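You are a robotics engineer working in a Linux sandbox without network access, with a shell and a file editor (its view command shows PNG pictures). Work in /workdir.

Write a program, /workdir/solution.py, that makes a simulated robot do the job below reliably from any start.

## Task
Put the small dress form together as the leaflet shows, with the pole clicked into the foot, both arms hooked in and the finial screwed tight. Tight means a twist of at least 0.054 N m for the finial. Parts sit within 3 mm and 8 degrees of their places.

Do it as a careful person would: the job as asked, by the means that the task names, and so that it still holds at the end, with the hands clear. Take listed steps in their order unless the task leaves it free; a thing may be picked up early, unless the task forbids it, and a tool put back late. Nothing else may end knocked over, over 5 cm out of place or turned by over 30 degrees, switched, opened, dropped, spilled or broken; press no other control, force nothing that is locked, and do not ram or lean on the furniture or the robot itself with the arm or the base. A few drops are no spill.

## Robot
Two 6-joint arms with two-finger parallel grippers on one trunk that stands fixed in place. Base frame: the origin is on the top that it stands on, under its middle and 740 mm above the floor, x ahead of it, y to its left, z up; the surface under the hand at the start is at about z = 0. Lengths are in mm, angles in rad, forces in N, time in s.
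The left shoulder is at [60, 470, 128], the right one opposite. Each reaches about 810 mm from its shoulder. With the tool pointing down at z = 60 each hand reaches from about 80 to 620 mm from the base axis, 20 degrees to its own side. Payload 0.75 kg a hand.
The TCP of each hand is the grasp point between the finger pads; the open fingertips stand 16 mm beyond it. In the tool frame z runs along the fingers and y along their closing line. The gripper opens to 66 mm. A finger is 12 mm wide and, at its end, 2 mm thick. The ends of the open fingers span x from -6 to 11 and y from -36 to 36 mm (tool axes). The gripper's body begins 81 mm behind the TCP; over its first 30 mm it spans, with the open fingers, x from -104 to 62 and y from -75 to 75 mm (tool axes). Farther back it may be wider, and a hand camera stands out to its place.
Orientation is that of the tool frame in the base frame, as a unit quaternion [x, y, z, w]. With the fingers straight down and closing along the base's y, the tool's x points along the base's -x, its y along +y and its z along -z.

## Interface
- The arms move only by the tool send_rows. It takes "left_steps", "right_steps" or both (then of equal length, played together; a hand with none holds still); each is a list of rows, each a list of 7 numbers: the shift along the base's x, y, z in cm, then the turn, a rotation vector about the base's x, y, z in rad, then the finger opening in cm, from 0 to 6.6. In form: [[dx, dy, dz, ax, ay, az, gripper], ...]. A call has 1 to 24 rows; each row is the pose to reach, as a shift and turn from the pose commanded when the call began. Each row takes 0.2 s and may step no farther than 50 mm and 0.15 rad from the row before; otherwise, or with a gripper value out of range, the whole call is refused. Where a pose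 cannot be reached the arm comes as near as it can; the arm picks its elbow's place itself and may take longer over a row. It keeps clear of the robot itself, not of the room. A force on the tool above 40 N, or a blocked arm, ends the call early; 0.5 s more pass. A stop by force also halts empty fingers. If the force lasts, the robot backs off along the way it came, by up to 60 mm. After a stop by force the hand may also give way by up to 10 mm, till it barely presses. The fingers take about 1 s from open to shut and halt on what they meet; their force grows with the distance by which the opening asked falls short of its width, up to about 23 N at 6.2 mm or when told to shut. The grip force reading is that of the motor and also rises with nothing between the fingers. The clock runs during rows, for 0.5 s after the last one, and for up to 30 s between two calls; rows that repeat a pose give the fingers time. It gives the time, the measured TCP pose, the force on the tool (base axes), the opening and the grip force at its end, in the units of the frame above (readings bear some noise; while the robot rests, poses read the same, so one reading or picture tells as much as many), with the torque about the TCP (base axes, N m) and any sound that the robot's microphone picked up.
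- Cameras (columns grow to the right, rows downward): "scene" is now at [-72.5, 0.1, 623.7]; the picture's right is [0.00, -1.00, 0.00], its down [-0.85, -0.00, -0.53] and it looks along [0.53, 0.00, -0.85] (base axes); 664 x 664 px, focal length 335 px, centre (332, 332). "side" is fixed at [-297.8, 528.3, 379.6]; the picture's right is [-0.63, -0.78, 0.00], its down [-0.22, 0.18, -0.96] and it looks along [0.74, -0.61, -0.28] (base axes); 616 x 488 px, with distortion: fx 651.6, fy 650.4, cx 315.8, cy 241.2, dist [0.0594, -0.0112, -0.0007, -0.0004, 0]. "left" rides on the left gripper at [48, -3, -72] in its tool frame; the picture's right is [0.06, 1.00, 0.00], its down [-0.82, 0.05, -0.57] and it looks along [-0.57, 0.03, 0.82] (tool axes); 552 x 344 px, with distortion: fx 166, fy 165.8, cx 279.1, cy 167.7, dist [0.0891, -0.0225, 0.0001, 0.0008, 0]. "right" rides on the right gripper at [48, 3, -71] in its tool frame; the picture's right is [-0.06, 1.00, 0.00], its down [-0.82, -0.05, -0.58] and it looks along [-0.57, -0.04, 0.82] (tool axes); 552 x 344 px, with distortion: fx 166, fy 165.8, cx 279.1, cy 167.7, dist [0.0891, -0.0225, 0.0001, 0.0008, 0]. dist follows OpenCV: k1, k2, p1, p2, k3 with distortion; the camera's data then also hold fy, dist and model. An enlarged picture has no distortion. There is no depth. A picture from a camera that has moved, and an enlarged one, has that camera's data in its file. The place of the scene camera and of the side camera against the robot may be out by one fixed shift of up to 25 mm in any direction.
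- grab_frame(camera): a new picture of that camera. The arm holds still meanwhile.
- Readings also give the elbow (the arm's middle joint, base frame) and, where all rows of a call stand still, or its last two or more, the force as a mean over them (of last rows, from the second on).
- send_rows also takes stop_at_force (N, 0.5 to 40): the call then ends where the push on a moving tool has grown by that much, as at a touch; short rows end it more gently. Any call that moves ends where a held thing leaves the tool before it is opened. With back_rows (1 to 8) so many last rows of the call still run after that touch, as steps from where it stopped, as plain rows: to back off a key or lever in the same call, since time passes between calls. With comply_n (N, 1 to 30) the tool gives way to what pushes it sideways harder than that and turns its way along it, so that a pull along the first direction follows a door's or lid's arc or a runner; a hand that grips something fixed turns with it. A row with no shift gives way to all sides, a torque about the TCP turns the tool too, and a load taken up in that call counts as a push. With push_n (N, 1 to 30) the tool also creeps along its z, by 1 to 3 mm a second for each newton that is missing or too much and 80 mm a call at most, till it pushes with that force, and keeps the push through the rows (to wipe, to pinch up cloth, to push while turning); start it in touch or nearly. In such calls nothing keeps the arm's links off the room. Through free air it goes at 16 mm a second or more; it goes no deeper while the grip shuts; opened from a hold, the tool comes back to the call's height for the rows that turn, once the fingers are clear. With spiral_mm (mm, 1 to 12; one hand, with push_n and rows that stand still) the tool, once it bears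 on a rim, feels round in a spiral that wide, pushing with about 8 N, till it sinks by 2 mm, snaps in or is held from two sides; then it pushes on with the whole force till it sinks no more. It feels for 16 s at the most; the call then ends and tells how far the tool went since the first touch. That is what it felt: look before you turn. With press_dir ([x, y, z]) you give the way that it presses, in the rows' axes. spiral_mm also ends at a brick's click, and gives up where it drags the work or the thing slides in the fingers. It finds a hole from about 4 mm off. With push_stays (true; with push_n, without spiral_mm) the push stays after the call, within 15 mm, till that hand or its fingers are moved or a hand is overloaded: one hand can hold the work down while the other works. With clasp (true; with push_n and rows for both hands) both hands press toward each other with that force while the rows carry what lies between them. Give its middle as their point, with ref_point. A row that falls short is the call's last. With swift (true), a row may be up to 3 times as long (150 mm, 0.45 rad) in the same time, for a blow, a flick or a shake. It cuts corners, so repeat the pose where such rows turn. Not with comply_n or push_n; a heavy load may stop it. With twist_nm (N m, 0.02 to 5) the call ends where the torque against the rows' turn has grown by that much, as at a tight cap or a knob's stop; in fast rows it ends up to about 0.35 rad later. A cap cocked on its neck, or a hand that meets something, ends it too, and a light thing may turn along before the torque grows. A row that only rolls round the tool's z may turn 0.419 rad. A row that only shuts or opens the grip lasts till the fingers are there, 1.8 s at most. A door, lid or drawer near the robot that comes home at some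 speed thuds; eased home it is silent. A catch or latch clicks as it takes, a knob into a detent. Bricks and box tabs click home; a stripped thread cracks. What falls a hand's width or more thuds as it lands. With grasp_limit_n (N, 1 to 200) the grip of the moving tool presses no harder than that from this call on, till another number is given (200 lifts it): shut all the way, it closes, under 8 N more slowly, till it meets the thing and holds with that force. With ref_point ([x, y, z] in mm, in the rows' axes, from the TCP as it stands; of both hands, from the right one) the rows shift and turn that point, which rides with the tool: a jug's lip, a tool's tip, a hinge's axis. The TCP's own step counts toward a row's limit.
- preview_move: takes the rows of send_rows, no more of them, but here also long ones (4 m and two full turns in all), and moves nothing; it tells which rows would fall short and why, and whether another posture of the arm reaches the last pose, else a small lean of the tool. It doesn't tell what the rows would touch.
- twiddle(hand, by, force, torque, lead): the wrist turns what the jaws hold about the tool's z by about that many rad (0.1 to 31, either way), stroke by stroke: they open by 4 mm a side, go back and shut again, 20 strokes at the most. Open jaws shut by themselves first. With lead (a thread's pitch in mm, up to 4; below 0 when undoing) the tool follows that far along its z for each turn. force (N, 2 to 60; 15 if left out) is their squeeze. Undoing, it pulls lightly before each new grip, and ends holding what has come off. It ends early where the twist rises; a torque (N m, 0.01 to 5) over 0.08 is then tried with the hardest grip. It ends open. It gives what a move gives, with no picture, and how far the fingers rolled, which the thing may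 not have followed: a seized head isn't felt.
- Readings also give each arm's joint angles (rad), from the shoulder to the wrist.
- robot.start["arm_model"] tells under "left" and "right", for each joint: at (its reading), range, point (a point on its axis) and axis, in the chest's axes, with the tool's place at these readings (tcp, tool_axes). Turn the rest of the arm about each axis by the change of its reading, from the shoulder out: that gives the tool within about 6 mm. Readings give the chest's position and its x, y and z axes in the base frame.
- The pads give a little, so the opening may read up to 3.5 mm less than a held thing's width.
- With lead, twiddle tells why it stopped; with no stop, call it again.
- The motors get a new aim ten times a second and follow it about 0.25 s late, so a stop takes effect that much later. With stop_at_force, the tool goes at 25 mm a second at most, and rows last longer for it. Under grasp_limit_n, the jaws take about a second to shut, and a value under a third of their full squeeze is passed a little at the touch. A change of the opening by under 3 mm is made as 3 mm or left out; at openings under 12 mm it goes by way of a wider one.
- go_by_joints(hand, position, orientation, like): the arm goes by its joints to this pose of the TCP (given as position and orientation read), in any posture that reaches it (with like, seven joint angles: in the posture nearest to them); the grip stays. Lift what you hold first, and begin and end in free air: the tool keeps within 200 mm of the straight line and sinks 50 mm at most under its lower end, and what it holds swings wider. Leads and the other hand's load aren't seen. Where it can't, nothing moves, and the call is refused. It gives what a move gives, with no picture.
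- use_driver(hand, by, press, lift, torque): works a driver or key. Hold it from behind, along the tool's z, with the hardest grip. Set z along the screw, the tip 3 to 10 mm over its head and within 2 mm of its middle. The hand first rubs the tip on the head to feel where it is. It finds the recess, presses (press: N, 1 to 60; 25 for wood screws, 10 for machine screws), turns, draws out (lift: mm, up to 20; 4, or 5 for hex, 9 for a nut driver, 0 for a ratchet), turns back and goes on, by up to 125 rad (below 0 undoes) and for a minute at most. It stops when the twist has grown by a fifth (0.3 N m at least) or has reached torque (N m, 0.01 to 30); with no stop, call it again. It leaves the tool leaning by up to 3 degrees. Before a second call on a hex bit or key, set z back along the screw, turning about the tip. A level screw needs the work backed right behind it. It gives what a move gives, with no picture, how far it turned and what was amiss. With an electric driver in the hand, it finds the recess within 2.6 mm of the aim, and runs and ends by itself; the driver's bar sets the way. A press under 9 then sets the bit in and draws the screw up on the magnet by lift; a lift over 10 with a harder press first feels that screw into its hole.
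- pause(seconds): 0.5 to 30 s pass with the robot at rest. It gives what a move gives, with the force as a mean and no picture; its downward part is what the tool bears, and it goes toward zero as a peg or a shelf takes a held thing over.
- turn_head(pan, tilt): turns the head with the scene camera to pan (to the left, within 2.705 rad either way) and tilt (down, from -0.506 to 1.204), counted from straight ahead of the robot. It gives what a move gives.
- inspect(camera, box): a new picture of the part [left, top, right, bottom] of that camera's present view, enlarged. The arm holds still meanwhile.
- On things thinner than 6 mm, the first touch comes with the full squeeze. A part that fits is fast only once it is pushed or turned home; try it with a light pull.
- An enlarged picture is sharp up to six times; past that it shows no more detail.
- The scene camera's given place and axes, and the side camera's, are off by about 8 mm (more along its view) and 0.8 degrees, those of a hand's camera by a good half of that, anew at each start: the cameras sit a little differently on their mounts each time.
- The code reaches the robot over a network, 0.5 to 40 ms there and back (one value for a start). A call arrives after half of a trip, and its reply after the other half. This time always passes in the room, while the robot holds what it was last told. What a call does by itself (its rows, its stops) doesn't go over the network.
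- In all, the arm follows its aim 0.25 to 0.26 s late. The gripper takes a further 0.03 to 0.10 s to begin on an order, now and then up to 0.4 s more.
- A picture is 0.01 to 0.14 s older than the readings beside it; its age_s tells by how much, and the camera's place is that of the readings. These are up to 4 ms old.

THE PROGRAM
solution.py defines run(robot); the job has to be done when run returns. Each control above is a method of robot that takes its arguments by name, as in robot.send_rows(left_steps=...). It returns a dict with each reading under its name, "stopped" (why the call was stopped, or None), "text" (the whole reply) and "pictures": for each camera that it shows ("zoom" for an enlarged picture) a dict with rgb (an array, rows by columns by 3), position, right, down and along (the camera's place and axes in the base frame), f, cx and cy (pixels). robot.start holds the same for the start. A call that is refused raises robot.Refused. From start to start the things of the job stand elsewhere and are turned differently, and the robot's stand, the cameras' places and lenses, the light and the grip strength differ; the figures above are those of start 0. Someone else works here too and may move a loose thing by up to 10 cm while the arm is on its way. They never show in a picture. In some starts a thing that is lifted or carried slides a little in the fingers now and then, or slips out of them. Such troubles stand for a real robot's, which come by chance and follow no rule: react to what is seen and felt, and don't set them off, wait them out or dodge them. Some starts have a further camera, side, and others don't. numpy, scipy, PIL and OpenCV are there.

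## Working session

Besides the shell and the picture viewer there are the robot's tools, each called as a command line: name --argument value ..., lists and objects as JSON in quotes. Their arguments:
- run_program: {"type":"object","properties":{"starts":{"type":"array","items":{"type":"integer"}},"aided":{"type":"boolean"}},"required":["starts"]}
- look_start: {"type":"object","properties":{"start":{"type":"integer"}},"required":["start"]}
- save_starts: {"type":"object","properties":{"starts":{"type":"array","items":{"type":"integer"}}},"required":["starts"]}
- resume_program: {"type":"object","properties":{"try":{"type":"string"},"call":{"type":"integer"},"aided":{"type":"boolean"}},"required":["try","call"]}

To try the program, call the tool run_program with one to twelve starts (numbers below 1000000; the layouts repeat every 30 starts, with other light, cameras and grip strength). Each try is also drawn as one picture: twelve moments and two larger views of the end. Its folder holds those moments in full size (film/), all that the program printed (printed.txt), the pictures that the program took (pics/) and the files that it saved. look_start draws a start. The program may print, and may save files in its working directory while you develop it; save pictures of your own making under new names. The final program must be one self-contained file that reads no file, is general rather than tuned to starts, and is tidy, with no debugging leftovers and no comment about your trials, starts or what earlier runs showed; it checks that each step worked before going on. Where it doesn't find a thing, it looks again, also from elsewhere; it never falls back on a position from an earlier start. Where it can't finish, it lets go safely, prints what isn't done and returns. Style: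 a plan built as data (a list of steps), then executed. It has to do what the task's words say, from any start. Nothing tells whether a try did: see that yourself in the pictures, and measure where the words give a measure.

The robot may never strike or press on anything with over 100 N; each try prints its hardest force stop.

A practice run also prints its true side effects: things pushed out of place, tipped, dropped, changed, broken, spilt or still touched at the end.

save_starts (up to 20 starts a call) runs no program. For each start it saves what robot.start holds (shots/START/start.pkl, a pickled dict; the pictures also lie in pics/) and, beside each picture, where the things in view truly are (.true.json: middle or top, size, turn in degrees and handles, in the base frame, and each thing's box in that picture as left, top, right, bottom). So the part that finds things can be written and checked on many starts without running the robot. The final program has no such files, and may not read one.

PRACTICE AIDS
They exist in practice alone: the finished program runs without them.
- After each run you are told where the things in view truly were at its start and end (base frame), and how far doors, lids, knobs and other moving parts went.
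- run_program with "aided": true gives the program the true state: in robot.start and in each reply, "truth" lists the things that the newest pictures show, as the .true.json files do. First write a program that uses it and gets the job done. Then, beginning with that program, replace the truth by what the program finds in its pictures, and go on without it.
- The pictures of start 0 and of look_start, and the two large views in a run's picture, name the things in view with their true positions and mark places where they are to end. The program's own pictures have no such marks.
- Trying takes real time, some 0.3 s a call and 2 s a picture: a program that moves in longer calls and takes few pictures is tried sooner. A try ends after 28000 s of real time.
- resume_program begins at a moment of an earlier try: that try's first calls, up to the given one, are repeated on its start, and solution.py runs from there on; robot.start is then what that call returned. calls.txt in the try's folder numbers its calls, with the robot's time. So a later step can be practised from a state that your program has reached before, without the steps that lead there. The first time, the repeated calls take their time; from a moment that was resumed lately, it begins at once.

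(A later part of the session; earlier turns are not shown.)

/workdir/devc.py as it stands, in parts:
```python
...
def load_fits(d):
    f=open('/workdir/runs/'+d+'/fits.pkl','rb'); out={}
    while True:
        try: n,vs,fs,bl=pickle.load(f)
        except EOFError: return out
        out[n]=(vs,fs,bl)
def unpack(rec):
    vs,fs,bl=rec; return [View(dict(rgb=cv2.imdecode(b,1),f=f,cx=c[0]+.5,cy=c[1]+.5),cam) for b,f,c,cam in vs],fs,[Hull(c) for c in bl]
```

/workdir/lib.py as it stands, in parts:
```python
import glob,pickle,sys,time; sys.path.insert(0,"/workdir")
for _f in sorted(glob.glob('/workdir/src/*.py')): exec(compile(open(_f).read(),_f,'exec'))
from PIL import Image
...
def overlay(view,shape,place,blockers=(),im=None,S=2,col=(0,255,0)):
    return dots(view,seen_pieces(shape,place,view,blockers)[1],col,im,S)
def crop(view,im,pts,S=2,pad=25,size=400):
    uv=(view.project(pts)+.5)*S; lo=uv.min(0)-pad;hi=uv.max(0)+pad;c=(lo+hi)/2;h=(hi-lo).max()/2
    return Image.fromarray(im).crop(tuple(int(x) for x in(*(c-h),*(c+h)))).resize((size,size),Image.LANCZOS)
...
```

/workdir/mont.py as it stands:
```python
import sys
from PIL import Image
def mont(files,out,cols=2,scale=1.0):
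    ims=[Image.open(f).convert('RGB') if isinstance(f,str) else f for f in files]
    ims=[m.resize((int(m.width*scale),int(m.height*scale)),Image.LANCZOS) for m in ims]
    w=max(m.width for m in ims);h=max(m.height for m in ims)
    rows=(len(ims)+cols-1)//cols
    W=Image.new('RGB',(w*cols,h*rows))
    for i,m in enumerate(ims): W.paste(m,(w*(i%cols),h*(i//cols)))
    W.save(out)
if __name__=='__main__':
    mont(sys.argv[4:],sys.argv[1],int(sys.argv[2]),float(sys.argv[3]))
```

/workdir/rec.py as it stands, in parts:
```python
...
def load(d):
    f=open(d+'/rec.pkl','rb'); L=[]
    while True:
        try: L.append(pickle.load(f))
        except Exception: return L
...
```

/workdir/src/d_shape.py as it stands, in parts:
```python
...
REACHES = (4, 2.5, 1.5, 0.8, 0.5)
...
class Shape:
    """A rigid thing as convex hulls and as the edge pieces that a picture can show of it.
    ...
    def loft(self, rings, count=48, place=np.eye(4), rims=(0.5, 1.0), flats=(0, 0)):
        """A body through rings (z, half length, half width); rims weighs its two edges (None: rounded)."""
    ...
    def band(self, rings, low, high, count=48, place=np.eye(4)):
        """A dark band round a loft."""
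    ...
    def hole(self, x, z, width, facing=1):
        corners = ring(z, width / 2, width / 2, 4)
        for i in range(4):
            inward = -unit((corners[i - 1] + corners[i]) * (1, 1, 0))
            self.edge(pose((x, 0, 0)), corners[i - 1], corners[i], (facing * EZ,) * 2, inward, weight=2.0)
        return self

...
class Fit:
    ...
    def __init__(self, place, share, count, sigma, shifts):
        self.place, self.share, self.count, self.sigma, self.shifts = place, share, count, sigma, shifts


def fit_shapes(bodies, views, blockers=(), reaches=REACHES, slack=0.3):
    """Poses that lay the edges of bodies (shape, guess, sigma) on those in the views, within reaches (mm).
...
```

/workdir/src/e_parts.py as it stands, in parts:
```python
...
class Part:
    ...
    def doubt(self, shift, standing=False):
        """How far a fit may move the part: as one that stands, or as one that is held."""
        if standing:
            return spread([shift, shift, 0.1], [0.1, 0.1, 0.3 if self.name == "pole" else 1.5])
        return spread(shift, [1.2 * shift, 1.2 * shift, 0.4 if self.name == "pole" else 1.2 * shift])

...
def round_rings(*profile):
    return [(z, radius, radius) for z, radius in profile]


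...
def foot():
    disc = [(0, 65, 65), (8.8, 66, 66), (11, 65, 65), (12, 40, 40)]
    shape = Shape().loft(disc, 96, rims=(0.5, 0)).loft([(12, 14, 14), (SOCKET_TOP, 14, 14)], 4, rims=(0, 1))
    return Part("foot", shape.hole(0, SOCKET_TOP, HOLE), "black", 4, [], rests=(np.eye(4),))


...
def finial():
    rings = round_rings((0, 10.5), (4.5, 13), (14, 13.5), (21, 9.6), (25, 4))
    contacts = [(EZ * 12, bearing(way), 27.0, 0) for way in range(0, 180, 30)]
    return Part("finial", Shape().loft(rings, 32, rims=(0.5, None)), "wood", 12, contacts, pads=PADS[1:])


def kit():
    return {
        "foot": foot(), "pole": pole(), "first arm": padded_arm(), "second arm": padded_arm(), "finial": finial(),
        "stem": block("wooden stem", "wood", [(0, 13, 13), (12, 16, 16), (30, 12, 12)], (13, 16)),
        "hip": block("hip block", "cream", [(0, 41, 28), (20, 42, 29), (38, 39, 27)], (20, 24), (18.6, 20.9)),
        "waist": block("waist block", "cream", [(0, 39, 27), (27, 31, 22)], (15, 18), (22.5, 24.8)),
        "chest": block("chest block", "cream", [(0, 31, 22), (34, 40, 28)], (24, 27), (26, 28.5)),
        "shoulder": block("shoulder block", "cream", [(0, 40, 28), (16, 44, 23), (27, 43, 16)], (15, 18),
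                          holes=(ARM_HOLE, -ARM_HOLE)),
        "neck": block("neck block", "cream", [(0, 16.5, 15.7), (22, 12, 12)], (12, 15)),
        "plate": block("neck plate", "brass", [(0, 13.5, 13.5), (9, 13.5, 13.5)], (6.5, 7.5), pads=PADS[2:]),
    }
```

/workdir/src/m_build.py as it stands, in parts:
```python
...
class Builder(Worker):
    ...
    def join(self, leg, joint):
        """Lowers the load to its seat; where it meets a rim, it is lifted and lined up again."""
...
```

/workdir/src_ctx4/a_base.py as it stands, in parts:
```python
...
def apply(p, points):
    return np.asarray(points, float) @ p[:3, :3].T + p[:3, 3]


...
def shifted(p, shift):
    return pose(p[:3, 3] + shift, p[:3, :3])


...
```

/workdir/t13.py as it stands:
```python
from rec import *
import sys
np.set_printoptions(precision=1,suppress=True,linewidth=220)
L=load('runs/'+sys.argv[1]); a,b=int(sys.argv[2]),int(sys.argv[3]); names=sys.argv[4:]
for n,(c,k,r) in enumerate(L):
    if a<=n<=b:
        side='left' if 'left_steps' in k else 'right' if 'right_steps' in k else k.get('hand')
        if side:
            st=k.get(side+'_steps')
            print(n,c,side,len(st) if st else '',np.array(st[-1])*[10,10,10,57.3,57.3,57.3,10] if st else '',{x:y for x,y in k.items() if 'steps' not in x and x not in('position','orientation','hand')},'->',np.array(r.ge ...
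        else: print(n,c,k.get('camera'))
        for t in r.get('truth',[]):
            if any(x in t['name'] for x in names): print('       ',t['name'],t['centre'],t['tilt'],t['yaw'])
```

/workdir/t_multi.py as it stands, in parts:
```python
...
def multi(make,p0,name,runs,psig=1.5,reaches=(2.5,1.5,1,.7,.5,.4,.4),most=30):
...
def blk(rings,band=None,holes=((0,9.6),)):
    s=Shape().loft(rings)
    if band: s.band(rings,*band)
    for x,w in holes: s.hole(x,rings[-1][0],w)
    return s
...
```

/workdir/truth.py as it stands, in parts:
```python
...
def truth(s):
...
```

```bash
cd /workdir && python3 t13.py 029_start1 82 126 pole; sed -n 150,312p runs/029_start1/printed.txt | cut -c1-200 | grep -v "spot finial"
```

```text
82 send_rows left 7 [ 18.  -48.9 -89.5   3.9  -4.   -6.7  21. ] {} -> [446.5  94.  112.9] F [-6.6 10.6  3.2] w 21.3 0.1  
        square pole [485.0, 95.0, 123.0] 0 -90.0
83 inspect left
        square pole [485.0, 95.0, 123.0] 0 -90.0
84 inspect scene
        square pole [485.0, 95.0, 123.0] 0 -90.0
85 send_rows left 1 [ 3.8  6.3 -6.8  0.8  0.1  0.1 21. ] {} -> [449.1  94.8 110.7] F [-0.8 -2.8  4.6] w 21.3 0.1  
        square pole [485.0, 95.0, 123.0] 0 -90.0
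86 send_rows left 5 [ 25.4  -3.5 -10.6  -0.7  -0.5   0.   21. ] {} -> [472.3  94.8  94.9] F [-8.6 10.1  1.9] w 21.3 0.0  
        square pole [485.0, 95.0, 123.0] 0 -90.0
87 send_rows left 6 [ 18.3  -0.2 -12.5   0.4   0.   -0.2  21. ] {} -> [490.5  94.5  82.1] F [-9.8 11.3  2.4] w 21.3 0.1  
        square pole [485.0, 95.0, 123.0] 0 -90.0
88 inspect left
        square pole [485.0, 95.0, 123.0] 0 -90.0
89 send_rows left 1 [-4.9  0.6  9.  -0.9  0.3  0.3 21. ] {} -> [489.5  94.4  80.2] F [ 5.1 -6.2 -4.3] w 21.3 0.2  
        square pole [485.0, 95.0, 123.0] 0 -90.0
90 send_rows left 2 [0. 0. 0. 0. 0. 0. 0.] {'grasp_limit_n': 200} -> [488.8  94.6  79.3] F [ 4.7 -6.1  0.6] w 8.1 32.1  
        square pole [485.0, 96.0, 123.0] 0 -90.0
91 send_rows left 9 [ 1.1  1.4 49.4 -0.5 -0.1  0.5  0. ] {} -> [488.7  95.4 115.4] F [  0.5   1.1 -10.6] w 8.1 32.3  
        square pole [484.0, 96.0, 159.0] 1 -90.0
92 inspect left
        square pole [484.0, 96.0, 159.0] 1 -90.0
93 inspect scene
        square pole [484.0, 96.0, 159.0] 1 -90.0
94 send_rows left 24 [-129.4 -137.    14.6    4.8    6.   -87.6    0. ] {} -> [357.  -41.3 152.5] F [-9.2 10.6 -1. ] w 8.1 32.4  
        square pole [361.0, -42.0, 200.0] 5 -176.0
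95 send_rows left 4 [ 19.9   2.1 -11.2  -3.1  -3.4  -3.7   0. ] {} -> [378.5 -39.3 140.8] F [-9.6  8.   0.8] w 8.1 32.3  
        square pole [380.0, -37.0, 189.0] 1 180.0
96 inspect left
        square pole [380.0, -37.0, 189.0] 1 180.0
97 inspect scene
        square pole [380.0, -37.0, 189.0] 1 180.0
98 send_rows left 1 [ -4.   -3.  -16.   -0.4   0.3   0.1   0. ] {} -> [378.2 -41.5 129.8] F [ 2.6 -0.7  3.8] w 8.1 31.8  
        square pole [380.0, -39.0, 177.0] 0 -180.0
99 send_rows left 1 [ 2.4 -1.5  5.4 -0.6 -0.2 -0.3  0. ] {} -> [376.8 -42.9 129.2] F [-12.   11.2   0. ] w 8.1 31.9  
        square pole [379.0, -40.0, 177.0] 0 180.0
100 send_rows left 1 [ 1.7  0.9  0.7  0.2 -0.2  0.4  0. ] {} -> [377.5 -43.  129.3] F [-11.5  11.7  -1.8] w 8.1 32.1  
        square pole [380.0, -40.0, 177.0] 0 -180.0
101 send_rows left 1 [-1.5  1.1  2.  -0.2 -0.1 -0.1  0. ] {} -> [377.5 -43.4 129.7] F [-1.2 -1.1 -0.1] w 8.1 32.3  
        square pole [379.0, -40.0, 177.0] 0 180.0
102 send_rows left 1 [-0.2  0.9  0.   0.2  0.1  0.2  0. ] {} -> [377.7 -42.8 129. ] F [-0.8 -0.6 -0.6] w 8.1 31.9  
        square pole [380.0, -40.0, 177.0] 0 -180.0
103 inspect left
        square pole [380.0, -40.0, 177.0] 0 -180.0
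104 inspect scene
        square pole [380.0, -40.0, 177.0] 0 -180.0
105 send_rows left 1 [ -0.7  -1.  -11.6   0.2   0.6   0.2   0. ] {} -> [378.1 -42.4 126.5] F [ 2.1 -1.9  4.2] w 8.1 32.3  
        square pole [380.0, -40.0, 174.0] 0 -180.0
106 send_rows left 1 [-0.1 -0.7 -2.2 -0.1 -0.  -0.   0. ] {} -> [378.3 -42.5 123.8] F [ 3.  -1.5  4.5] w 8.1 32.0  
        square pole [380.0, -40.0, 171.0] 0 -180.0
107 send_rows left 1 [-0.4  0.3 -3.8  0.1  0.1 -0.   0. ] {} -> [378.5 -42.9 119.9] F [ 2.7 -0.5  4. ] w 8.1 32.0  
        square pole [381.0, -40.0, 167.0] 0 -180.0
108 send_rows left 1 [-1.3  0.2 -2.7  0.   0.3 -0.4  0. ] {} -> [378.2 -42.8 118.1] F [ 1.4 -1.2  4.2] w 8.1 32.1  
        square pole [380.0, -40.0, 166.0] 0 -180.0
109 send_rows left 2 [ 0.8  0.3 -3.4 -0.  -0.1  0.2  0. ] {} -> [377.3 -42.6 115.1] F [ 2.7 -2.4  4.4] w 8.1 31.6  
        square pole [380.0, -40.0, 162.0] 0 -180.0
110 send_rows left 1 [ 0.8 -1.  11.8 -0.9 -0.9 -0.1  0. ] {} -> [377.3 -42.4 114.6] F [ 0.3 -0.4 -0.1] w 8.1 31.8  
        square pole [379.0, -40.0, 162.0] 0 -180.0
111 send_rows left 4 [ -0.4   0.3 -23.2   0.8   0.6   0.3   0. ] {} -> [377.1 -42.2 102.2] F [0.  2.  3.3] w 8.1 31.9  
        square pole [379.0, -39.0, 149.0] 1 180.0
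112 send_rows left 3 [  0.1  -0.  -11.9  -0.    0.   -0.    0. ] {} -> [377.8 -43.6  92.3] F [1.5 1.1 6. ] w 8.1 32.0  
        square pole [380.0, -41.0, 139.0] 0 -180.0
113 send_rows left 1 [ 1.2 -1.6 12.3 -0.8 -0.6 -0.2  0. ] {} -> [377.9 -43.6  92.3] F [-4.9  4.5 -2.1] w 8.1 31.4  
        square pole [380.0, -41.0, 139.0] 1 -180.0
114 inspect left
        square pole [380.0, -41.0, 139.0] 1 -180.0
115 inspect scene
        square pole [380.0, -41.0, 139.0] 1 -180.0
116 send_rows left 12 [0. 0. 0. 0. 0. 0. 0.] {'push_n': 8, 'press_dir': [0, 0, -1], 'comply_n': 2} -> [378.1 -43.9  92.8] F [-7.6 10.  10.4] w 8.1 32.7  
        square pole [380.0, -42.0, 140.0] 1 180.0
117 send_rows left 12 [0. 0. 0. 0. 0. 0. 0.] {'push_n': 11, 'press_dir': [0, 0, -1], 'comply_n': 2} -> [378.2 -44.   92.7] F [-1.4  5.4 13.6] w 8.1 32.2  
        square pole [381.0, -42.0, 140.0] 1 180.0
118 send_rows left 12 [0. 0. 0. 0. 0. 0. 0.] {'push_n': 14, 'press_dir': [0, 0, -1], 'comply_n': 2} -> [378.2 -44.2  92.6] F [-4.4 10.  15.7] w 8.1 31.9  
        square pole [381.0, -43.0, 140.0] 1 180.0
119 send_rows left 12 [0. 0. 0. 0. 0. 0. 0.] {'push_n': 17, 'press_dir': [0, 0, -1], 'comply_n': 2} -> [378.1 -45.2  91.8] F [-5.3 11.1 19. ] w 8.1 32.0  
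        square pole [381.0, -43.0, 140.0] 1 180.0
120 send_rows left 12 [0. 0. 0. 0. 0. 0. 0.] {'push_n': 20, 'press_dir': [0, 0, -1], 'comply_n': 2} -> [377.6 -48.3  85.1] F [-5.   7.7 18.2] w 6.2 32.5  snap
        square pole [381.0, -40.0, 138.0] 0 180.0
121 go_by_joints left   {} -> [377.7 -48.3  85. ] F [-0.6 -0.5 -0.3] w 6.2 32.3  
        square pole [380.0, -40.0, 138.0] 0 180.0
122 send_rows left 2 [ 0.   0.   0.   0.   0.   0.  18.2] {} -> [377.7 -48.4  85.2] F [-1.1  0.8 -2.7] w 18.2 0.0  
        square pole [380.0, -40.0, 138.0] 0 180.0
123 send_rows left 10 [-1.4 44.8 29.9  0.  -0.3 -0.2 18.2] {} -> [376.3  -6.8 109. ] F [  9.9 -12.9  -4.5] w 18.2 0.0  
        square pole [380.0, -40.0, 138.0] 0 180.0
124 inspect left
        square pole [380.0, -40.0, 138.0] 0 180.0
125 inspect scene
        square pole [380.0, -40.0, 138.0] 0 180.0
126 send_rows left 24 [-107.   323.3  173.2   39.9   41.4   55.4   18.2] {} -> [274.3 314.4 300.7] F [ 9.1 -4.8  4.4] w 18.2 0.1  
        square pole [380.0, -40.0, 138.0] 0 180.0
[f54]sits padded arm 0.83 [-0.7, 0.2, 2.4, 2.3, -0.4, -0.0]
[f55]STATE p11 call 467
===== 11 hook in the second arm call 467 cpu 67 real 683
plan padded arm [('right', 'air', 43, [-0.77, 0.64, 0.08]), ('left', 'goal', 15, [0.0, -0.91, -0.43])]
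spot padded arm 0.94 [0.3, -0.4, -0.1, 0.2, 0.2, 0.1] [1.1, -0.1, -1.0]
[f56]spot padded arm 0.89 [0.3, 0.1, -0.0, -0.2, -0.3, -0.0] [0.8, 0.2, -1.1]
[f57]take padded arm opening 41.7 43.0
regard padded arm 0.83 [-1.4, 1.4, 2.1, -1.8, 0.6, 1.6] [1.1, 0.2, -1.3]
[f58]spot padded arm 0.86 [-1.0, 1.6, 0.7, 1.0, 0.2, 0.3] [1.1, 0.4, -1.1]
[f59]spot padded arm 0.94 [0.2, 0.1, -0.0, -0.1, 0.1, 0.0] [0.6, 0.2, -1.0]
[f60]take padded arm opening 13.4 15.0
regard padded arm 0.84 [-0.1, -0.5, 0.2, -0.2, -0.3, -0.2] [0.3, 0.1, -0.1]
[f61]regard padded arm 0.77 [-2.9, 0.7, 1.3, 0.6, 1.2, -8.1] [0.6, 1.3, -1.7]
regard shoulder block 0.79 [-0.2, 0.2, -0.0, 0.0, 0.0, 2.2] [0.6, 1.3, -1.7]
[f62]line up 0 [2.0, -1.1, -14.0] 0.55
regard padded arm 0.75 [-1.6, 0.2, 0.4, 0.1, -0.5, -0.9] [1.6, 0.7, -1.5]
regard shoulder block 0.65 [0.1, 0.0, -0.0, 0.0, 0.0, 0.1] [1.6, 0.7, -1.5]
[f63]line up 1 [1.6, 0.0, 2.9] 0.23
regard padded arm 0.79 [-0.1, -0.0, 0.2, -0.0, -0.0, -0.2] [1.5, 0.9, -1.9]
regard shoulder block 0.75 [-0.1, 0.0, 0.0, 0.0, 0.0, 0.0] [1.5, 0.9, -1.9]
[f64]hook in the second arm: the padded arm has slid in the fingers
TROUBLE in hook in the second arm call 514
[('wooden s', [1, -1, 69], 0, -180), ('hip bloc', [1, -1, 103], 0, -90), ('waist bl', [0, -1, 136], 0, -88), ('chest bl', [1, 0, 166], 0, 91), ('shoulder', [1, -1, 197], 0, -88), ('neck blo', [-233, 9
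STATE t514 call 514
plan padded arm [('left', 'goal', 14, [0.19, -0.89, -0.42])]
regard padded arm 0.79 [-0.2, -0.1, -0.3, 0.1, -0.2, -0.3] [1.3, 0.9, -1.6]
regard shoulder block 0.82 [-0.0, 0.0, 0.0, 0.0, 0.0, 0.0] [1.3, 0.9, -1.6]
[f65]line up 0 [0.5, -0.7, -9.9] 0.23
regard padded arm 0.8 [-0.3, 0.1, 0.2, 0.0, 0.0, 0.1] [1.6, 0.9, -2.0]
regard shoulder block 0.76 [-0.0, -0.0, 0.0, 0.0, 0.0, 0.0] [1.6, 0.9, -2.0]
[f66]sink 5 [-0.2, 0.4, 17.2, -1.0, 0.1, 0.1] [-0.6, 1.9, 8.5]
regard padded arm 0.8 [0.3, 0.4, -0.1, -0.3, -0.2, -0.0] [1.2, 0.8, -1.7]
regard shoulder block 0.71 [-0.3, -0.1, 0.0, -0.1, 0.0, 0.4] [1.2, 0.8, -1.7]
[f67]line up 0 [-0.3, -0.4, 2.7] 0.27
regard padded arm 0.76 [-0.3, 0.0, 0.0, 0.0, -0.0, 0.3] [1.5, 0.9, -1.7]
regard shoulder block 0.74 [-0.0, -0.0, 0.0, -0.1, 0.0, -0.1] [1.5, 0.9, -1.7]
[f68]sink 7 [-0.9, 0.4, 10.9, 0.2, 0.0, -0.1] [2.0, -0.1, 4.9]
sink -3 [-1.3, 0.2, 1.6, -0.4, -0.1, -0.2] [0.2, -3.3, 6.1]
regard padded arm 0.83 [-0.5, 0.4, 0.7, -0.3, -0.2, -0.2] [1.9, 0.5, -1.6]
[f69]sits padded arm 0.79 [-0.8, 0.7, 1.8, -3.4, -0.8, -0.2]
[f70]STATE p12 call 558
===== 12 slide on the neck block call 558 cpu 75 real 805
plan neck block [('right', 'goal', 31, [0.0, 0.64, -0.77])]
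spot neck block 0.97 [0.1, 0.0, -0.3, -0.1, 0.0, 0.0] [-0.4, 0.2, 0.0]
[f71]spot neck block 0.9 [-0.1, 0.0, -0.0, -0.5, 0.0, 0.6] [-0.2, 0.1, -0.0]
[f72]take neck block opening 27.4 31.4
regard neck block 0.94 [0.4, -0.2, 0.8, 0.1, 0.1, 0.4] [-0.5, 0.5, -0.5]
[f73]regard neck block 0.95 [1.0, -0.0, -1.5, 0.2, -0.1, 0.2] [-0.6, 0.9, 1.0]
regard pole 0.83 [1.3, -0.2, 0.0, 0.0, -0.0, 0.1] [-0.6, 0.9, 1.0]
[f74]line up 0 [-0.3, -0.3, -4.8] 0.59
regard neck block 0.95 [-2.0, 0.1, 1.9, 0.0, -0.0, -0.1] [1.4, 0.7, -0.9]
regard pole 0.79 [-1.7, 0.3, -0.0, 0.0, -0.0, -0.2] [1.4, 0.7, -0.9]
[f75]sink 25 [0.5, -0.2, 24.5, 0.1, -0.2, 0.1] [11.3, 7.8, 5.5]
sink -3 [-0.1, 0.6, 2.0, 0.8, -0.2, -0.2] [9.5, 6.0, 13.9]
regard neck block 0.87 [0.5, -0.3, -1.0, -0.7, 0.2, 0.0] [0.8, 0.9, 0.0]
[f76]sits neck block 0.85 [0.5, 0.2, 0.7, 0.0, 0.3, -0.5]
[f77]STATE p13 call 606
===== 13 slide on the neck plate call 606 cpu 77 real 853
plan neck plate [('left', 'goal', 27, [-0.0, -0.82, -0.57])]
spot neck plate 0.94 [0.4, -0.3, -0.2, -0.1, -0.1, -0.2] [0.6, -0.3, 0.3]
[f78]spot neck plate 0.95 [0.1, -0.0, 0.0, 0.1, 0.1, -0.1] [0.1, -0.1, 0.3]
[f79]take neck plate opening 25.5 27.0
regard neck plate 0.96 [-0.5, 0.4, 0.2, 0.4, -0.0, 0.1] [-0.2, 0.2, 0.1]
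[f80]regard neck plate 0.96 [0.4, 0.4, -0.9, 0.1, 0.1, -1.2] [-0.3, -0.3, 1.0]
regard pole 0.9 [1.8, -0.1, 0.0, -0.0, 0.0, 0.1] [-0.3, -0.3, 1.0]
[f81]line up 0 [3.3, -0.5, -13.6] 0.52
regard neck plate 0.95 [0.2, -0.1, 0.3, -0.2, -0.1, 0.8] [-0.4, -0.7, 0.6]
regard pole 0.92 [0.2, -0.0, 0.0, -0.0, 0.0, 0.1] [-0.4, -0.7, 0.6]
[f82]sink -5 [-0.4, 0.3, -0.1, 0.1, -0.3, -0.3] [7.1, -6.6, 10.6]
regard neck plate 0.91 [-0.6, 0.1, -0.0, 0.3, 0.6, -1.0] [0.1, 0.1, 0.9]
[f83]sits neck plate 0.9 [-0.7, 0.2, -0.2, -0.1, 0.0, 0.6]
[f84]STATE p14 call 649
===== 14 set the finial on the pole call 649 cpu 79 real 900
plan finial [('left', 'goal', 27, [-0.0, -0.77, -0.64])]
[f85]set the finial on the pole: the finial is not where it was
TROUBLE in set the finial on the pole call 657
[('wooden s', [1, -1, 69], 0, 180), ('hip bloc', [1, -1, 103], 0, -91), ('waist bl', [0, -1, 136], 0, -89), ('chest bl', [1, -1, 166], 0, 90), ('shoulder', [1, 0, 197], 0, -89), ('neck blo', [0, -1, 2
STATE t657 call 657
STRAY finial
found 1 finial 0.96 [92.5, 260.0, 21.7] 0.19
plan finial [('left', 'goal', 27, [-0.0, -0.77, -0.64])]
[f87]take finial opening 25.8 27.0
regard finial 0.87 [0.1, -2.0, 0.9, -1.7, -0.6, -0.6] [0.1, 1.2, -0.0]
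[f88]regard finial 0.87 [0.4, 0.1, -1.5, 1.0, 0.7, 0.2] [-0.2, -0.2, 0.8]
regard pole 0.93 [-0.0, 0.0, 0.0, 0.0, -0.0, 0.0] [-0.2, -0.2, 0.8]
[f89]line up 0 [0.9, -1.5, -12.2] 0.58
regard finial 0.85 [0.5, 0.1, -0.2, 0.4, -0.5, 1.5] [-0.7, 0.1, 1.0]
regard pole 0.8 [0.5, 0.1, 0.0, -0.0, -0.0, 0.0] [-0.7, 0.1, 1.0]
[f90]line up 1 [-0.2, 0.6, 0.8] 0.47
regard finial 0.87 [-0.1, 0.1, -0.2, 0.1, 0.0, 0.4] [-0.5, -0.1, 1.2]
regard pole 0.86 [-0.1, 0.0, 0.0, -0.0, -0.0, 0.0] [-0.5, -0.1, 1.2]
[f91]sink 2 [-0.5, -0.1, -1.1, 0.4, 0.1, 0.1] [14.5, -14.2, 3.8]
regard finial 0.83 [-1.2, 0.3, 1.2, 0.5, -1.1, 1.3] [0.9, 0.1, 0.0]
[f92]sits finial 0.82 [-0.9, -0.2, 0.1, -0.6, -0.2, -0.7]
[f93]STATE p15 call 709
===== 15 screw the finial tight call 709 cpu 83 real 958
[f97]finial left 7.26
[f99]finial left 6.2
[f101]finial left 4.84
[f103]finial left 3.12
[f105]finial left 2.3
[f107]finial left 1.83
[f109]finial left 1.6
[f111]finial left 1.49
[f113]finial left 1.42
[f115]finial left 1.4
[f117]finial left 1.41
[f119]finial left 1.35
[f121]finial left 1.42
[f123]finial left 1.31
[f125]finial left 1.31
[f127]finial left 1.29
screw the finial tight: the finial does not get tight
TROUBLE in screw the finial tight call 1343
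[('wooden s', [2, 2, 69], 0, 177), ('hip bloc', [2, 2, 103], 0, -94), ('waist bl', [2, 2, 136], 0, -93), ('chest bl', [2, 2, 166], 0, 87), ('shoulder', [2, 3, 197], 0, -92), ('neck blo', [2, 2, 221], 
STATE t1343 call 1343
[f131]finial left 1.34
[f133]finial left 1.13
twist 13 0.13
STATE p16 call 1469
```

```bash
cd /workdir && python3 mont.py m1.png 1 1.0 runs/029_start3/fit030.jpg runs/029_start3/fit033.jpg runs/029_start3/fit035.jpg; python3 -c "
from PIL import Image; print(Image.open('/workdir/m1.png').size)"
```

```text
(1328, 1992)
```

View /workdir/m1.png

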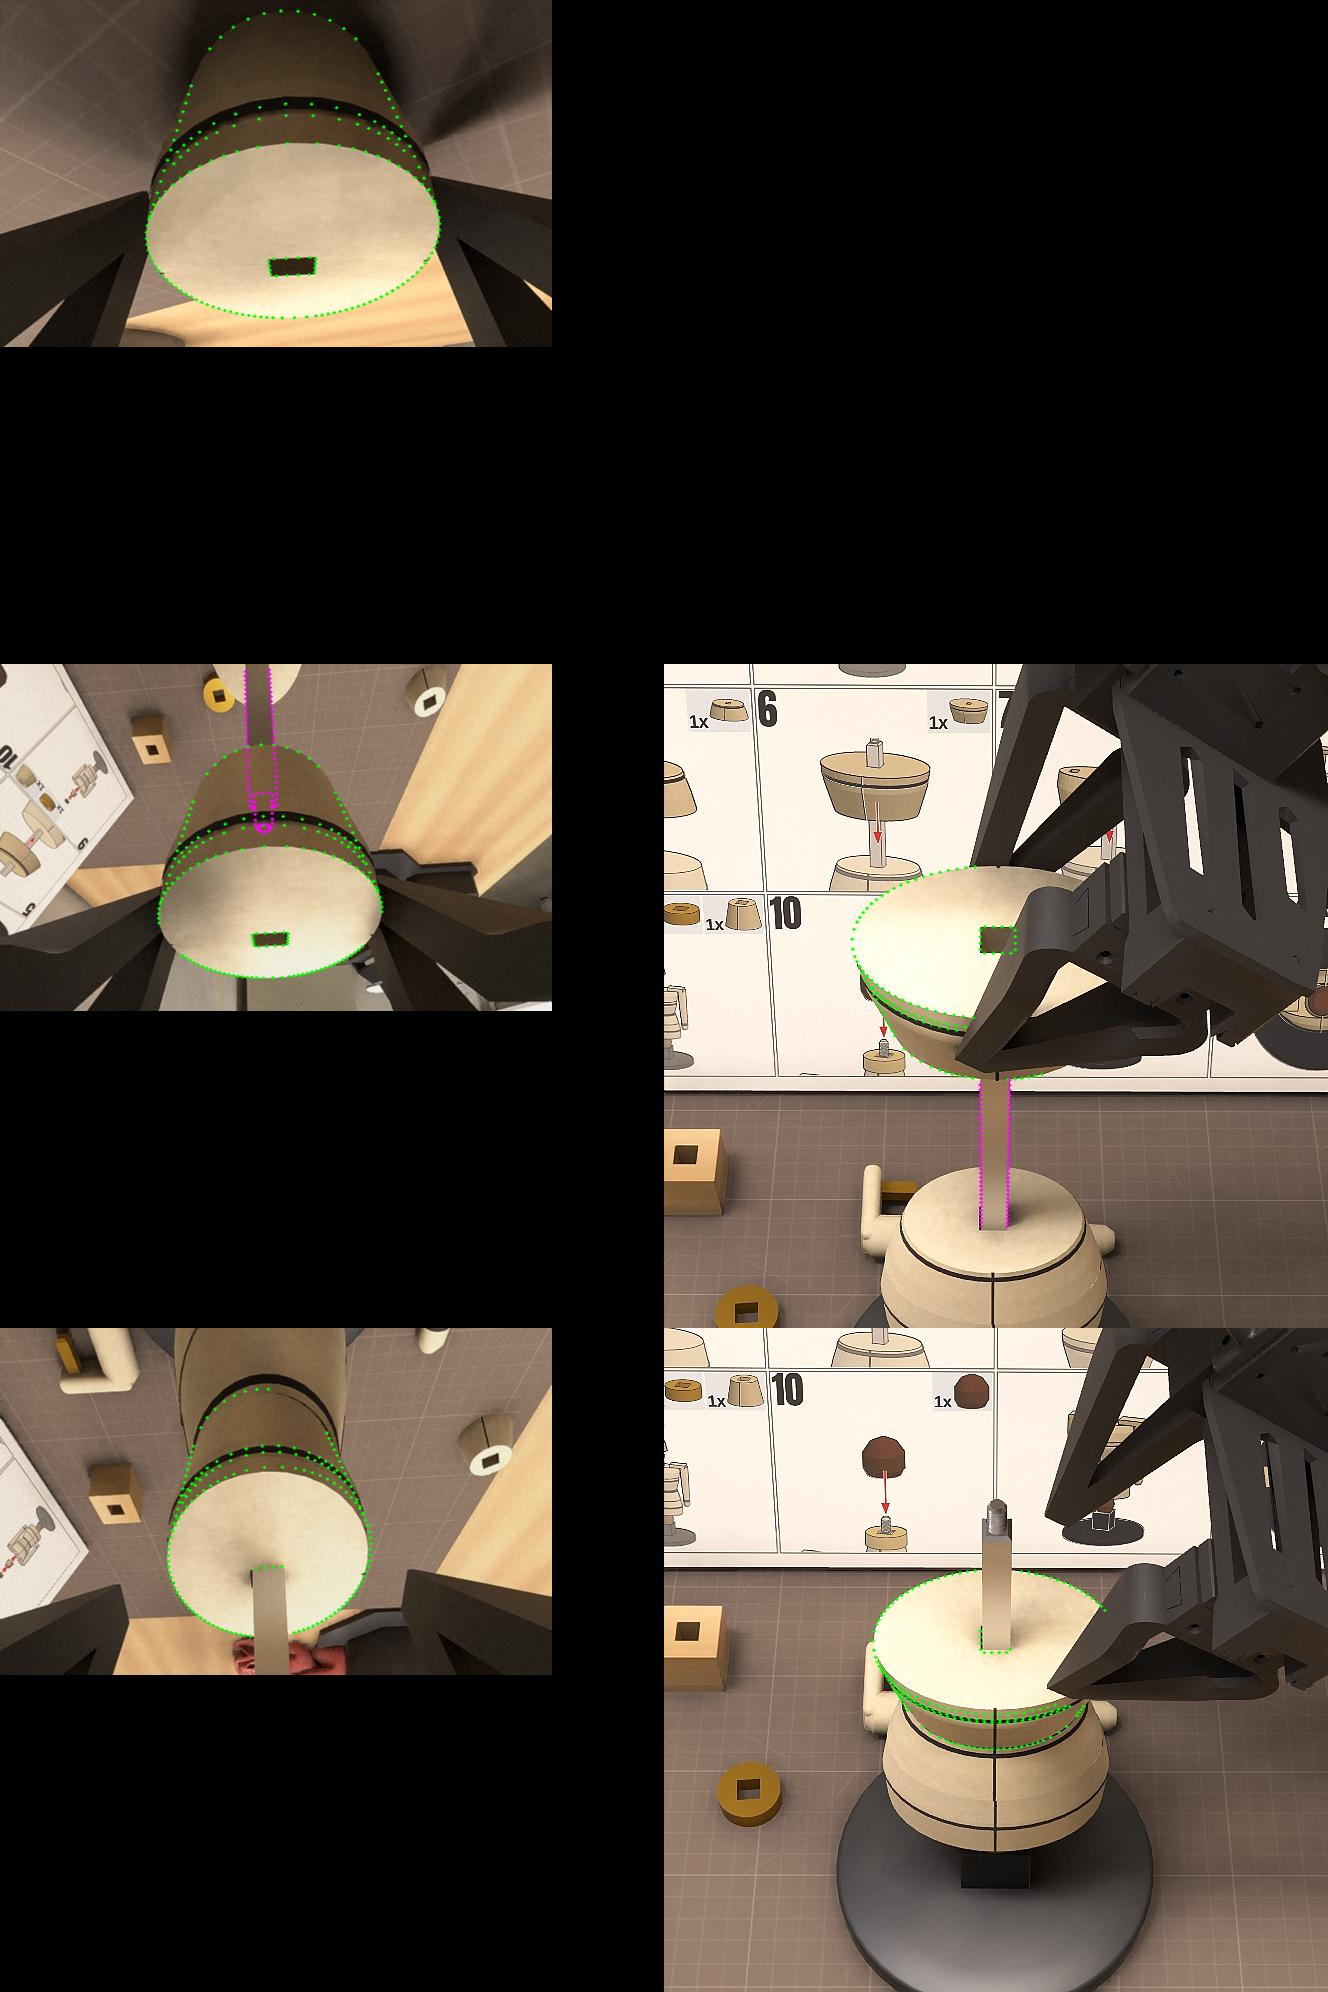

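```bash
cd /workdir && cat > t14.py <<'E'
__name__='x'
exec(open('/workdir/t_multi.py').read())
R=['029_start1','029_start3']
def blk2(rings,band=None,holes=((0,9.6),),seam=None):
    s=Shape().loft(rings)
    if band: s.band(rings,*band)
    for x,w in holes: s.hole(x,rings[-1][0],w)
    return s
import sys
p,s,data=multi(lambda p:blk2([(0,p[0],p[1]),(p[2],p[3],p[4]),(34,p[5],p[6])],(p[7],p[8])),[31,22,22,39.5,28,40,28,24,26.3],'chest block',R,most=13)
ims=[]
for views,place,sh,bl,_ in data[1::2]:
    for k,v in enumerate(views):
        pl=shifted(place,sh[k]); pts=apply(pl,box((-36,36),(-28,28),(0,34)).corners)
        ims.append(crop(v,overlay(v,s,pl,bl,None,2,(255,0,0)),pts,2,5,420))
mont(ims[:6],'m1.png',3,1)
multi(lambda p:blk2([(0,p[0],p[1]),(p[2],p[3],p[4]),(27,p[5],p[6])],(p[7],p[8])),[39,27,12,36,25,31,22,22.5,24.8],'waist block',R,most=14)
multi(lambda p:blk2([(0,p[0],p[1]),(p[2],p[3],p[4]),(38,p[5],p[6])],(p[7],p[8])),[41,28,20,42,29,39,27,18.6,20.9],'hip block',R,most=14)
multi(lambda p:blk2([(0,p[0],p[0]),(p[1],p[2],p[2]),(30,p[3],p[3])]),[13,12,16,12],'wooden stem',R,most=14)
E
python3 t14.py
```

```text
chest block 13 fits, inliers 0.96
 p  [30.96 22.01 23.69 38.59 28.3  39.96 27.97 25.82 28.1 ]
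 sd [0.04 0.03 0.08 0.03 0.02 0.02 0.02 0.01 0.01]
waist block 14 fits, inliers 0.97
 p  [39.04 26.92 13.48 35.54 24.72 31.04 22.01 22.64 24.94]
 sd [0.04 0.03 0.6  0.18 0.11 0.03 0.02 0.01 0.01]
hip block 14 fits, inliers 0.96
 p  [40.97 27.91 19.87 42.08 29.1  38.97 27.01 18.72 21.03]
 sd [0.04 0.03 0.09 0.03 0.02 0.02 0.02 0.02 0.02]
wooden stem 14 fits, inliers 0.95
 p  [13.   11.89 15.9  11.99]
 sd [0.03 0.07 0.02 0.01]
```

View /workdir/m1.png

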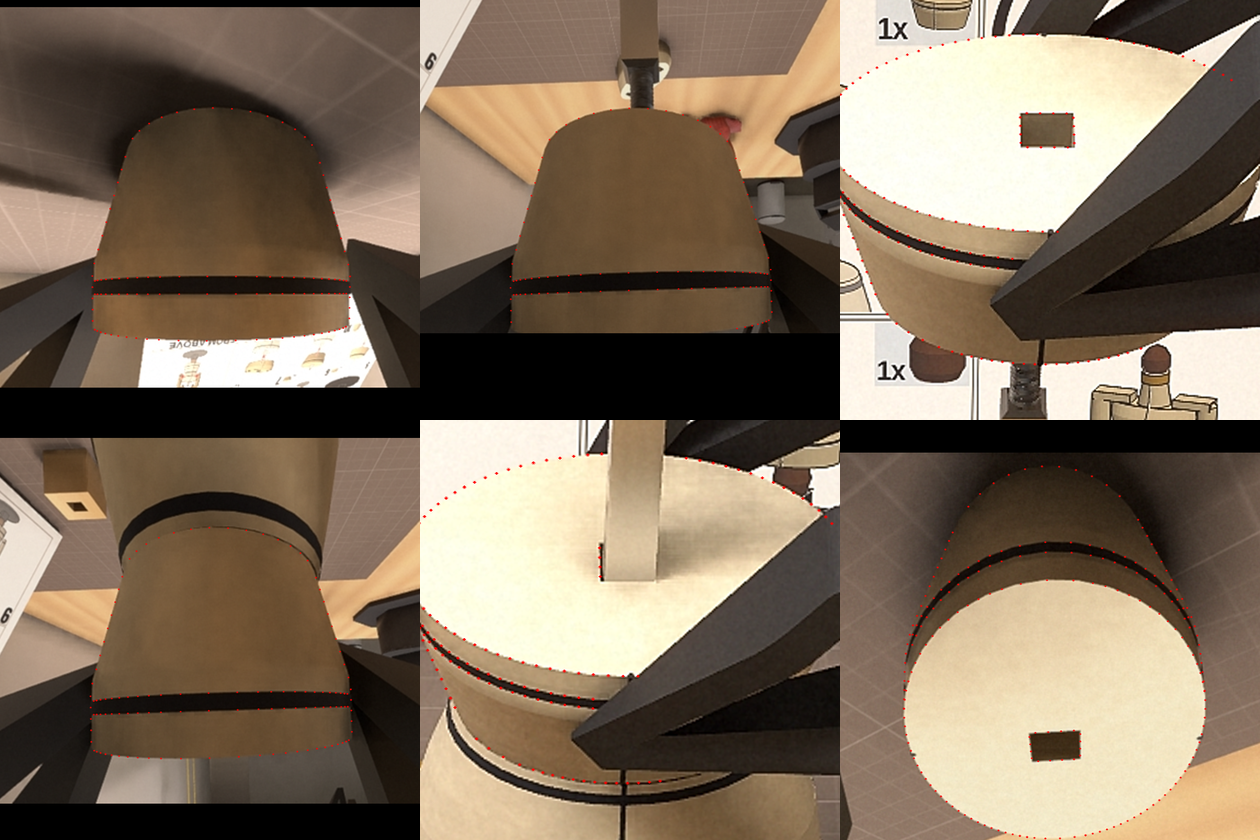

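```bash
cd /workdir && python3 - <<'E'
import re
s=open('src/e_parts.py').read()
s=s.replace('''[(0, 41, 28), (20, 42, 29), (38, 39, 27)], (20, 24), (18.6, 20.9))''','''[(0, 41, 28), (20, 42, 29), (38, 39, 27)], (20, 24), (18.7, 21))''')
s=s.replace('''[(0, 39, 27), (27, 31, 22)], (15, 18), (22.5, 24.8))''','''[(0, 39, 27), (13.5, 35.5, 24.7), (27, 31, 22)], (15, 18),
                       (22.6, 24.9))''')
s=s.replace('''[(0, 31, 22), (34, 40, 28)], (24, 27), (26, 28.5))''','''[(0, 31, 22), (23.7, 38.6, 28.3), (34, 40, 28)], (24, 27),
                       (25.8, 28.1))''')
open('src/e_parts.py','w').write(s)
E
python3 - <<'E'
import sys; sys.path.insert(0,'/workdir')
from rec import *
np.set_printoptions(precision=3,suppress=True,linewidth=220)
L=load('/workdir/runs/029_start1')
out=[]
for n in range(709,1470):
    c,k,r=L[n]
    if c=='send_rows' and 'grasp_limit_n' in k:
        side='left' if 'left_steps' in k else 'right'
        def fin(r): 
            t=[t for t in r['truth'] if 'finial' in t['name']]; f=[t for t in r['truth'] if 'foot' in t['name']]
            return (t[0]['centre'][2],int(t[0]['yaw']), int(f[0]['yaw']) if f else None) if t else None
        out.append('%d g%d %s tq %.2f w%.1f'%(n,k['grasp_limit_n'],fin(L[n+1][2]),L[n+1][2][side+'_torque'][2],r[side+'_gripper_width']))
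print(side); print(' | '.join(out[:46])); print(' | '.join(out[-8:]))
E
cat > /workdir/t15.py <<'E'
__name__='x'
exec(open('/workdir/t_multi.py').read())
R=['029_start1','029_start3','029_start2']
def ft(p):
    disc = [(0, p[0],p[0]), (p[1], p[2], p[2]), (p[3], p[4], p[4]), (p[5], 40, 40)]
    return Shape().loft(disc, 96, rims=(0.5, 0)).loft([(p[5], p[6],p[6]), (45, p[7], p[7])], 4, rims=(0, 1)).hole(0, 45, p[8])
multi(ft,[65,8.8,66,11,65,12,14,14,9.6],'foot',R,most=8)
multi(lambda p:Shape().loft(round_rings((0,p[0]),(p[1],p[2]),(p[3],p[4]),(p[5],p[6]),(25,p[7])),32,rims=(0.5,None)),[10.5,4.5,13,14,13.5,21,9.6,4],'finial',R[:1],most=14)
multi(lambda p:blk([(0,p[0],p[1]),(p[4],p[2],p[3])]),[16.5,15.7,12,12,22],'neck block',R[:1])
multi(lambda p:blk([(0,p[0],p[1]),(p[2],p[3],p[4]),(p[8],p[5],p[6])],None,[(0,9.6),(p[7],p[9]),(-p[7],p[9])]),[40,28,16,44,23,43,16,31,27,6.6],'shoulder block',R[:1])
E
python3 t15.py
```

```text
right
730 g7 (260.0, 146, -90) tq 0.19 w26.6 | 734 g7 (260.0, 56, -90) tq 0.20 w26.6 | 738 g7 (260.0, -34, -90) tq 0.20 w26.6 | 742 g7 (260.0, -123, -90) tq 0.20 w26.6 | 746 g7 (259.0, 147, -90) tq 0.16 w26.6 | 750 g7 (259.0, 58, -90) tq 0.20 w26.6 | 757 g7 (259.0, -28, -90) tq 0.15 w26.6 | 763 g7 (259.0, -116, -90) tq 0.22 w26.3 | 773 g7 (258.0, 155, -90) tq 0.24 w26.3 | 777 g7 (258.0, 65, -90) tq 0.21 w26.3 | 781 g7 (258.0, -25, -90) tq 0.18 w26.3 | 785 g7 (258.0, -115, -90) tq 0.23 w26.3 | 789 g7 (257.0, 155, -90) tq 0.20 w26.3 | 793 g7 (257.0, 65, -90) tq 0.17 w26.3 | 797 g7 (257.0, -25, -90) tq 0.19 w26.3 | 801 g7 (257.0, -115, -90) tq 0.22 w26.3 | 814 g7 (256.0, 155, -90) tq 0.15 w26.3 | 822 g7 (256.0, 65, -90) tq 0.18 w26.3 | 828 g7 (256.0, -25, -90) tq 0.21 w26.3 | 835 g7 (256.0, -115, -90) tq 0.19 w26.3 | 841 g7 (255.0, 155, -90) tq 0.22 w26.3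 | 846 g7 (255.0, 65, -90) tq 0.19 w26.3 | 850 g7 (255.0, -25, -90) tq 0.21 w26.3 | 854 g7 (255.0, -114, -90) tq 0.28 w26.3 | 864 g7 (255.0, -124, -90) tq 0.23 w26.3 | 868 g7 (255.0, -124, -90) tq 0.25 w26.6 | 872 g7 (255.0, -124, -90) tq 0.25 w26.6 | 876 g7 (255.0, -124, -90) tq 0.24 w26.6 | 880 g7 (255.0, -124, -90) tq 0.28 w26.6 | 884 g7 (255.0, -124, -90) tq 0.24 w26.6 | 888 g7 (255.0, -124, -90) tq 0.28 w26.6 | 892 g7 (255.0, -124, -90) tq 0.27 w26.6 | 902 g7 (255.0, -124, -90) tq 0.23 w26.6 | 906 g7 (255.0, -124, -90) tq 0.28 w26.6 | 910 g7 (255.0, -124, -91) tq 0.27 w26.6 | 914 g7 (255.0, -124, -91) tq 0.25 w26.6 | 918 g7 (255.0, -124, -91) tq 0.24 w26.6 | 922 g7 (255.0, -124, -91) tq 0.27 w26.6 | 926 g7 (255.0, -124, -91) tq 0.29 w26.6 | 930 g7 (255.0, -124, -91) tq 0.28 w26.6 | 940 g7 (255.0, -125, -91) tq 0.26 w26.6 | 944 g7 (255.0, -125, -91) tq 0.24 w26.6 | 948 g7 (255.0, -125, -91) tq 0.24 w26.6 | 952 g7 (255.0, -125, -91) tq 0.29 w26.6 | 956 g7 (255.0, -125, -91) tq 0.25 w26.6 | 960 g7 (255.0, -125, -91) tq 0.30 w26.6
1402 g7 (255.0, -127, -93) tq 0.27 w26.6 | 1406 g7 (255.0, -127, -93) tq 0.23 w26.6 | 1410 g7 (255.0, -127, -94) tq 0.26 w26.6 | 1414 g7 (255.0, -127, -94) tq 0.22 w26.6 | 1418 g7 (255.0, -127, -94) tq 0.26 w26.6 | 1422 g7 (255.0, -127, -94) tq 0.26 w26.6 | 1426 g13 (255.0, -127, -94) tq 0.29 w26.6 | 1447 g13 (255.0, -127, -94) tq 0.29 w26.6
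foot 8 fits, inliers 0.94
 p  [65.12  9.23 65.82 10.58 65.21 12.   13.76 13.88  9.68]
 sd [0.05 0.08 0.04 0.08 0.07 1.5  0.03 0.01 0.03]
finial 14 fits, inliers 0.94
 p  [10.92  4.98 13.34 14.99 13.46 22.13  8.99  3.38]
 sd [0.04 0.09 0.03 0.07 0.03 0.06 0.05 0.1 ]
neck block 7 fits, inliers 0.96
 p  [16.5  15.51 12.02 11.96 22.02]
 sd [0.04 0.03 0.02 0.02 0.04]
shoulder block 18 fits, inliers 0.98
 p  [40.   27.99 16.03 43.97 23.02 43.   16.04 31.   27.11  6.63]
 sd [0.04 0.04 0.1  0.03 0.05 0.03 0.02 0.02 0.04 0.02]
```

```bash
cd /workdir
python3 - <<'E'
import re
def sub(f,a,b,n=1):
    s=open('/workdir/src/'+f).read(); assert s.count(a)>=1,(f,a); open('/workdir/src/'+f,'w').write(s.replace(a,b) if n==0 else s.replace(a,b,n))
sub('e_parts.py','rings = round_rings((0, 10.5), (4.5, 13), (14, 13.5), (21, 9.6), (25, 4))','rings = round_rings((0, 11), (5, 13.4), (15, 13.5), (22.1, 9), (25, 3.4))')
sub('e_parts.py','[(0, 16.5, 15.7), (22, 12, 12)]','[(0, 16.5, 15.5), (22, 12, 12)]')
sub('e_parts.py','disc = [(0, 65, 65), (8.8, 66, 66), (11, 65, 65), (12, 40, 40)]','disc = round_rings((0, 65.2), (9, 66), (10.8, 65.1), (12, 40))')
sub('d_shape.py','''        self.place, self.share, self.count, self.sigma, self.shifts = place, share, count, sigma, shifts
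''','''        self.place, self.share, self.count, self.sigma, self.shifts = place, share, count, sigma, shifts
        self.evidence = count * (2 - 1 / max(share, 0.1))
''')
E
cat > t16.py <<'E'
__name__='x'
exec(open('/workdir/t_multi.py').read())
K=kit(); P=K['pole']
for run,n in (('029_start2',3),('029_start1',3),('029_start3',3),('029_start3',4),('029_start1',4)):
    views,fs,bl=unpack(load_fits(run)[n]); pl=fs[0][1]
    t=time.process_time(); out=[]
    for slide in range(-48,19,6):
        f=fit_shapes([(P.shape,shifted(pl,slide*pl[:3,2]),P.doubt(2.5))],views,bl,REACHES,np.array([1.6,.3]))[0]
        out.append('%d>%.0f:%.2f/%.0f'%(slide,f.place[2,3]-pl[2,3],f.share,f.evidence))
    print(run,n,pl[:3,3],' '.join(out),round(time.process_time()-t,1))
E
python3 t16.py; python3 mont.py m1.png 1 0.8 runs/029_start2/fit003.jpg runs/029_start3/fit003.jpg
```

```text
029_start2 3 [112.73 132.72  48.6 ] -48>-48:0.93/82 -42>-42:0.94/84 -36>-36:0.91/78 -30>-30:0.94/84 -24>-24:0.92/84 -18>-17:0.85/81 -12>-13:0.85/84 -6>-7:0.84/83 0>-1:0.71/58 6>9:0.62/32 12>11:0.65/40 18>17:0.57/19 0.4
029_start1 3 [109.75 135.17  43.13] -48>-48:0.96/62 -42>-42:0.92/54 -36>-36:0.94/58 -30>-30:0.95/60 -24>-24:0.94/58 -18>-17:0.83/57 -12>-13:0.83/68 -6>-5:0.73/54 0>-1:0.77/62 6>6:0.68/41 12>11:0.58/18 18>17:0.52/4 0.3
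029_start3 3 [105.88 135.38  49.27] -48>-48:0.95/72 -42>-42:0.95/75 -36>-36:0.92/71 -30>-31:0.89/77 -24>-22:0.75/61 -18>-18:0.75/61 -12>-12:0.73/62 -6>-5:0.82/87 0>0:0.92/112 6>5:0.73/61 12>12:0.61/28 18>19:0.57/20 0.4
029_start3 4 [ 1.17  1.7  72.12] -48>-42:0.63/61 -42>-41:0.64/62 -36>-39:0.64/68 -30>-26:0.79/112 -24>-23:0.81/119 -18>-20:0.81/119 -12>-8:0.87/132 -6>-7:0.87/133 0>-0:0.90/136 6>3:0.89/135 12>12:0.87/111 18>20:0.87/101 0.4
029_start1 4 [ 1.01  3.96 75.58] -48>-47:0.69/67 -42>-37:0.74/80 -36>-35:0.75/82 -30>-33:0.75/84 -24>-24:0.78/89 -18>-18:0.80/91 -12>-10:0.82/96 -6>-9:0.82/96 0>-0:0.89/103 6>1:0.84/92 12>10:0.83/78 18>17:0.83/71 0.4
```

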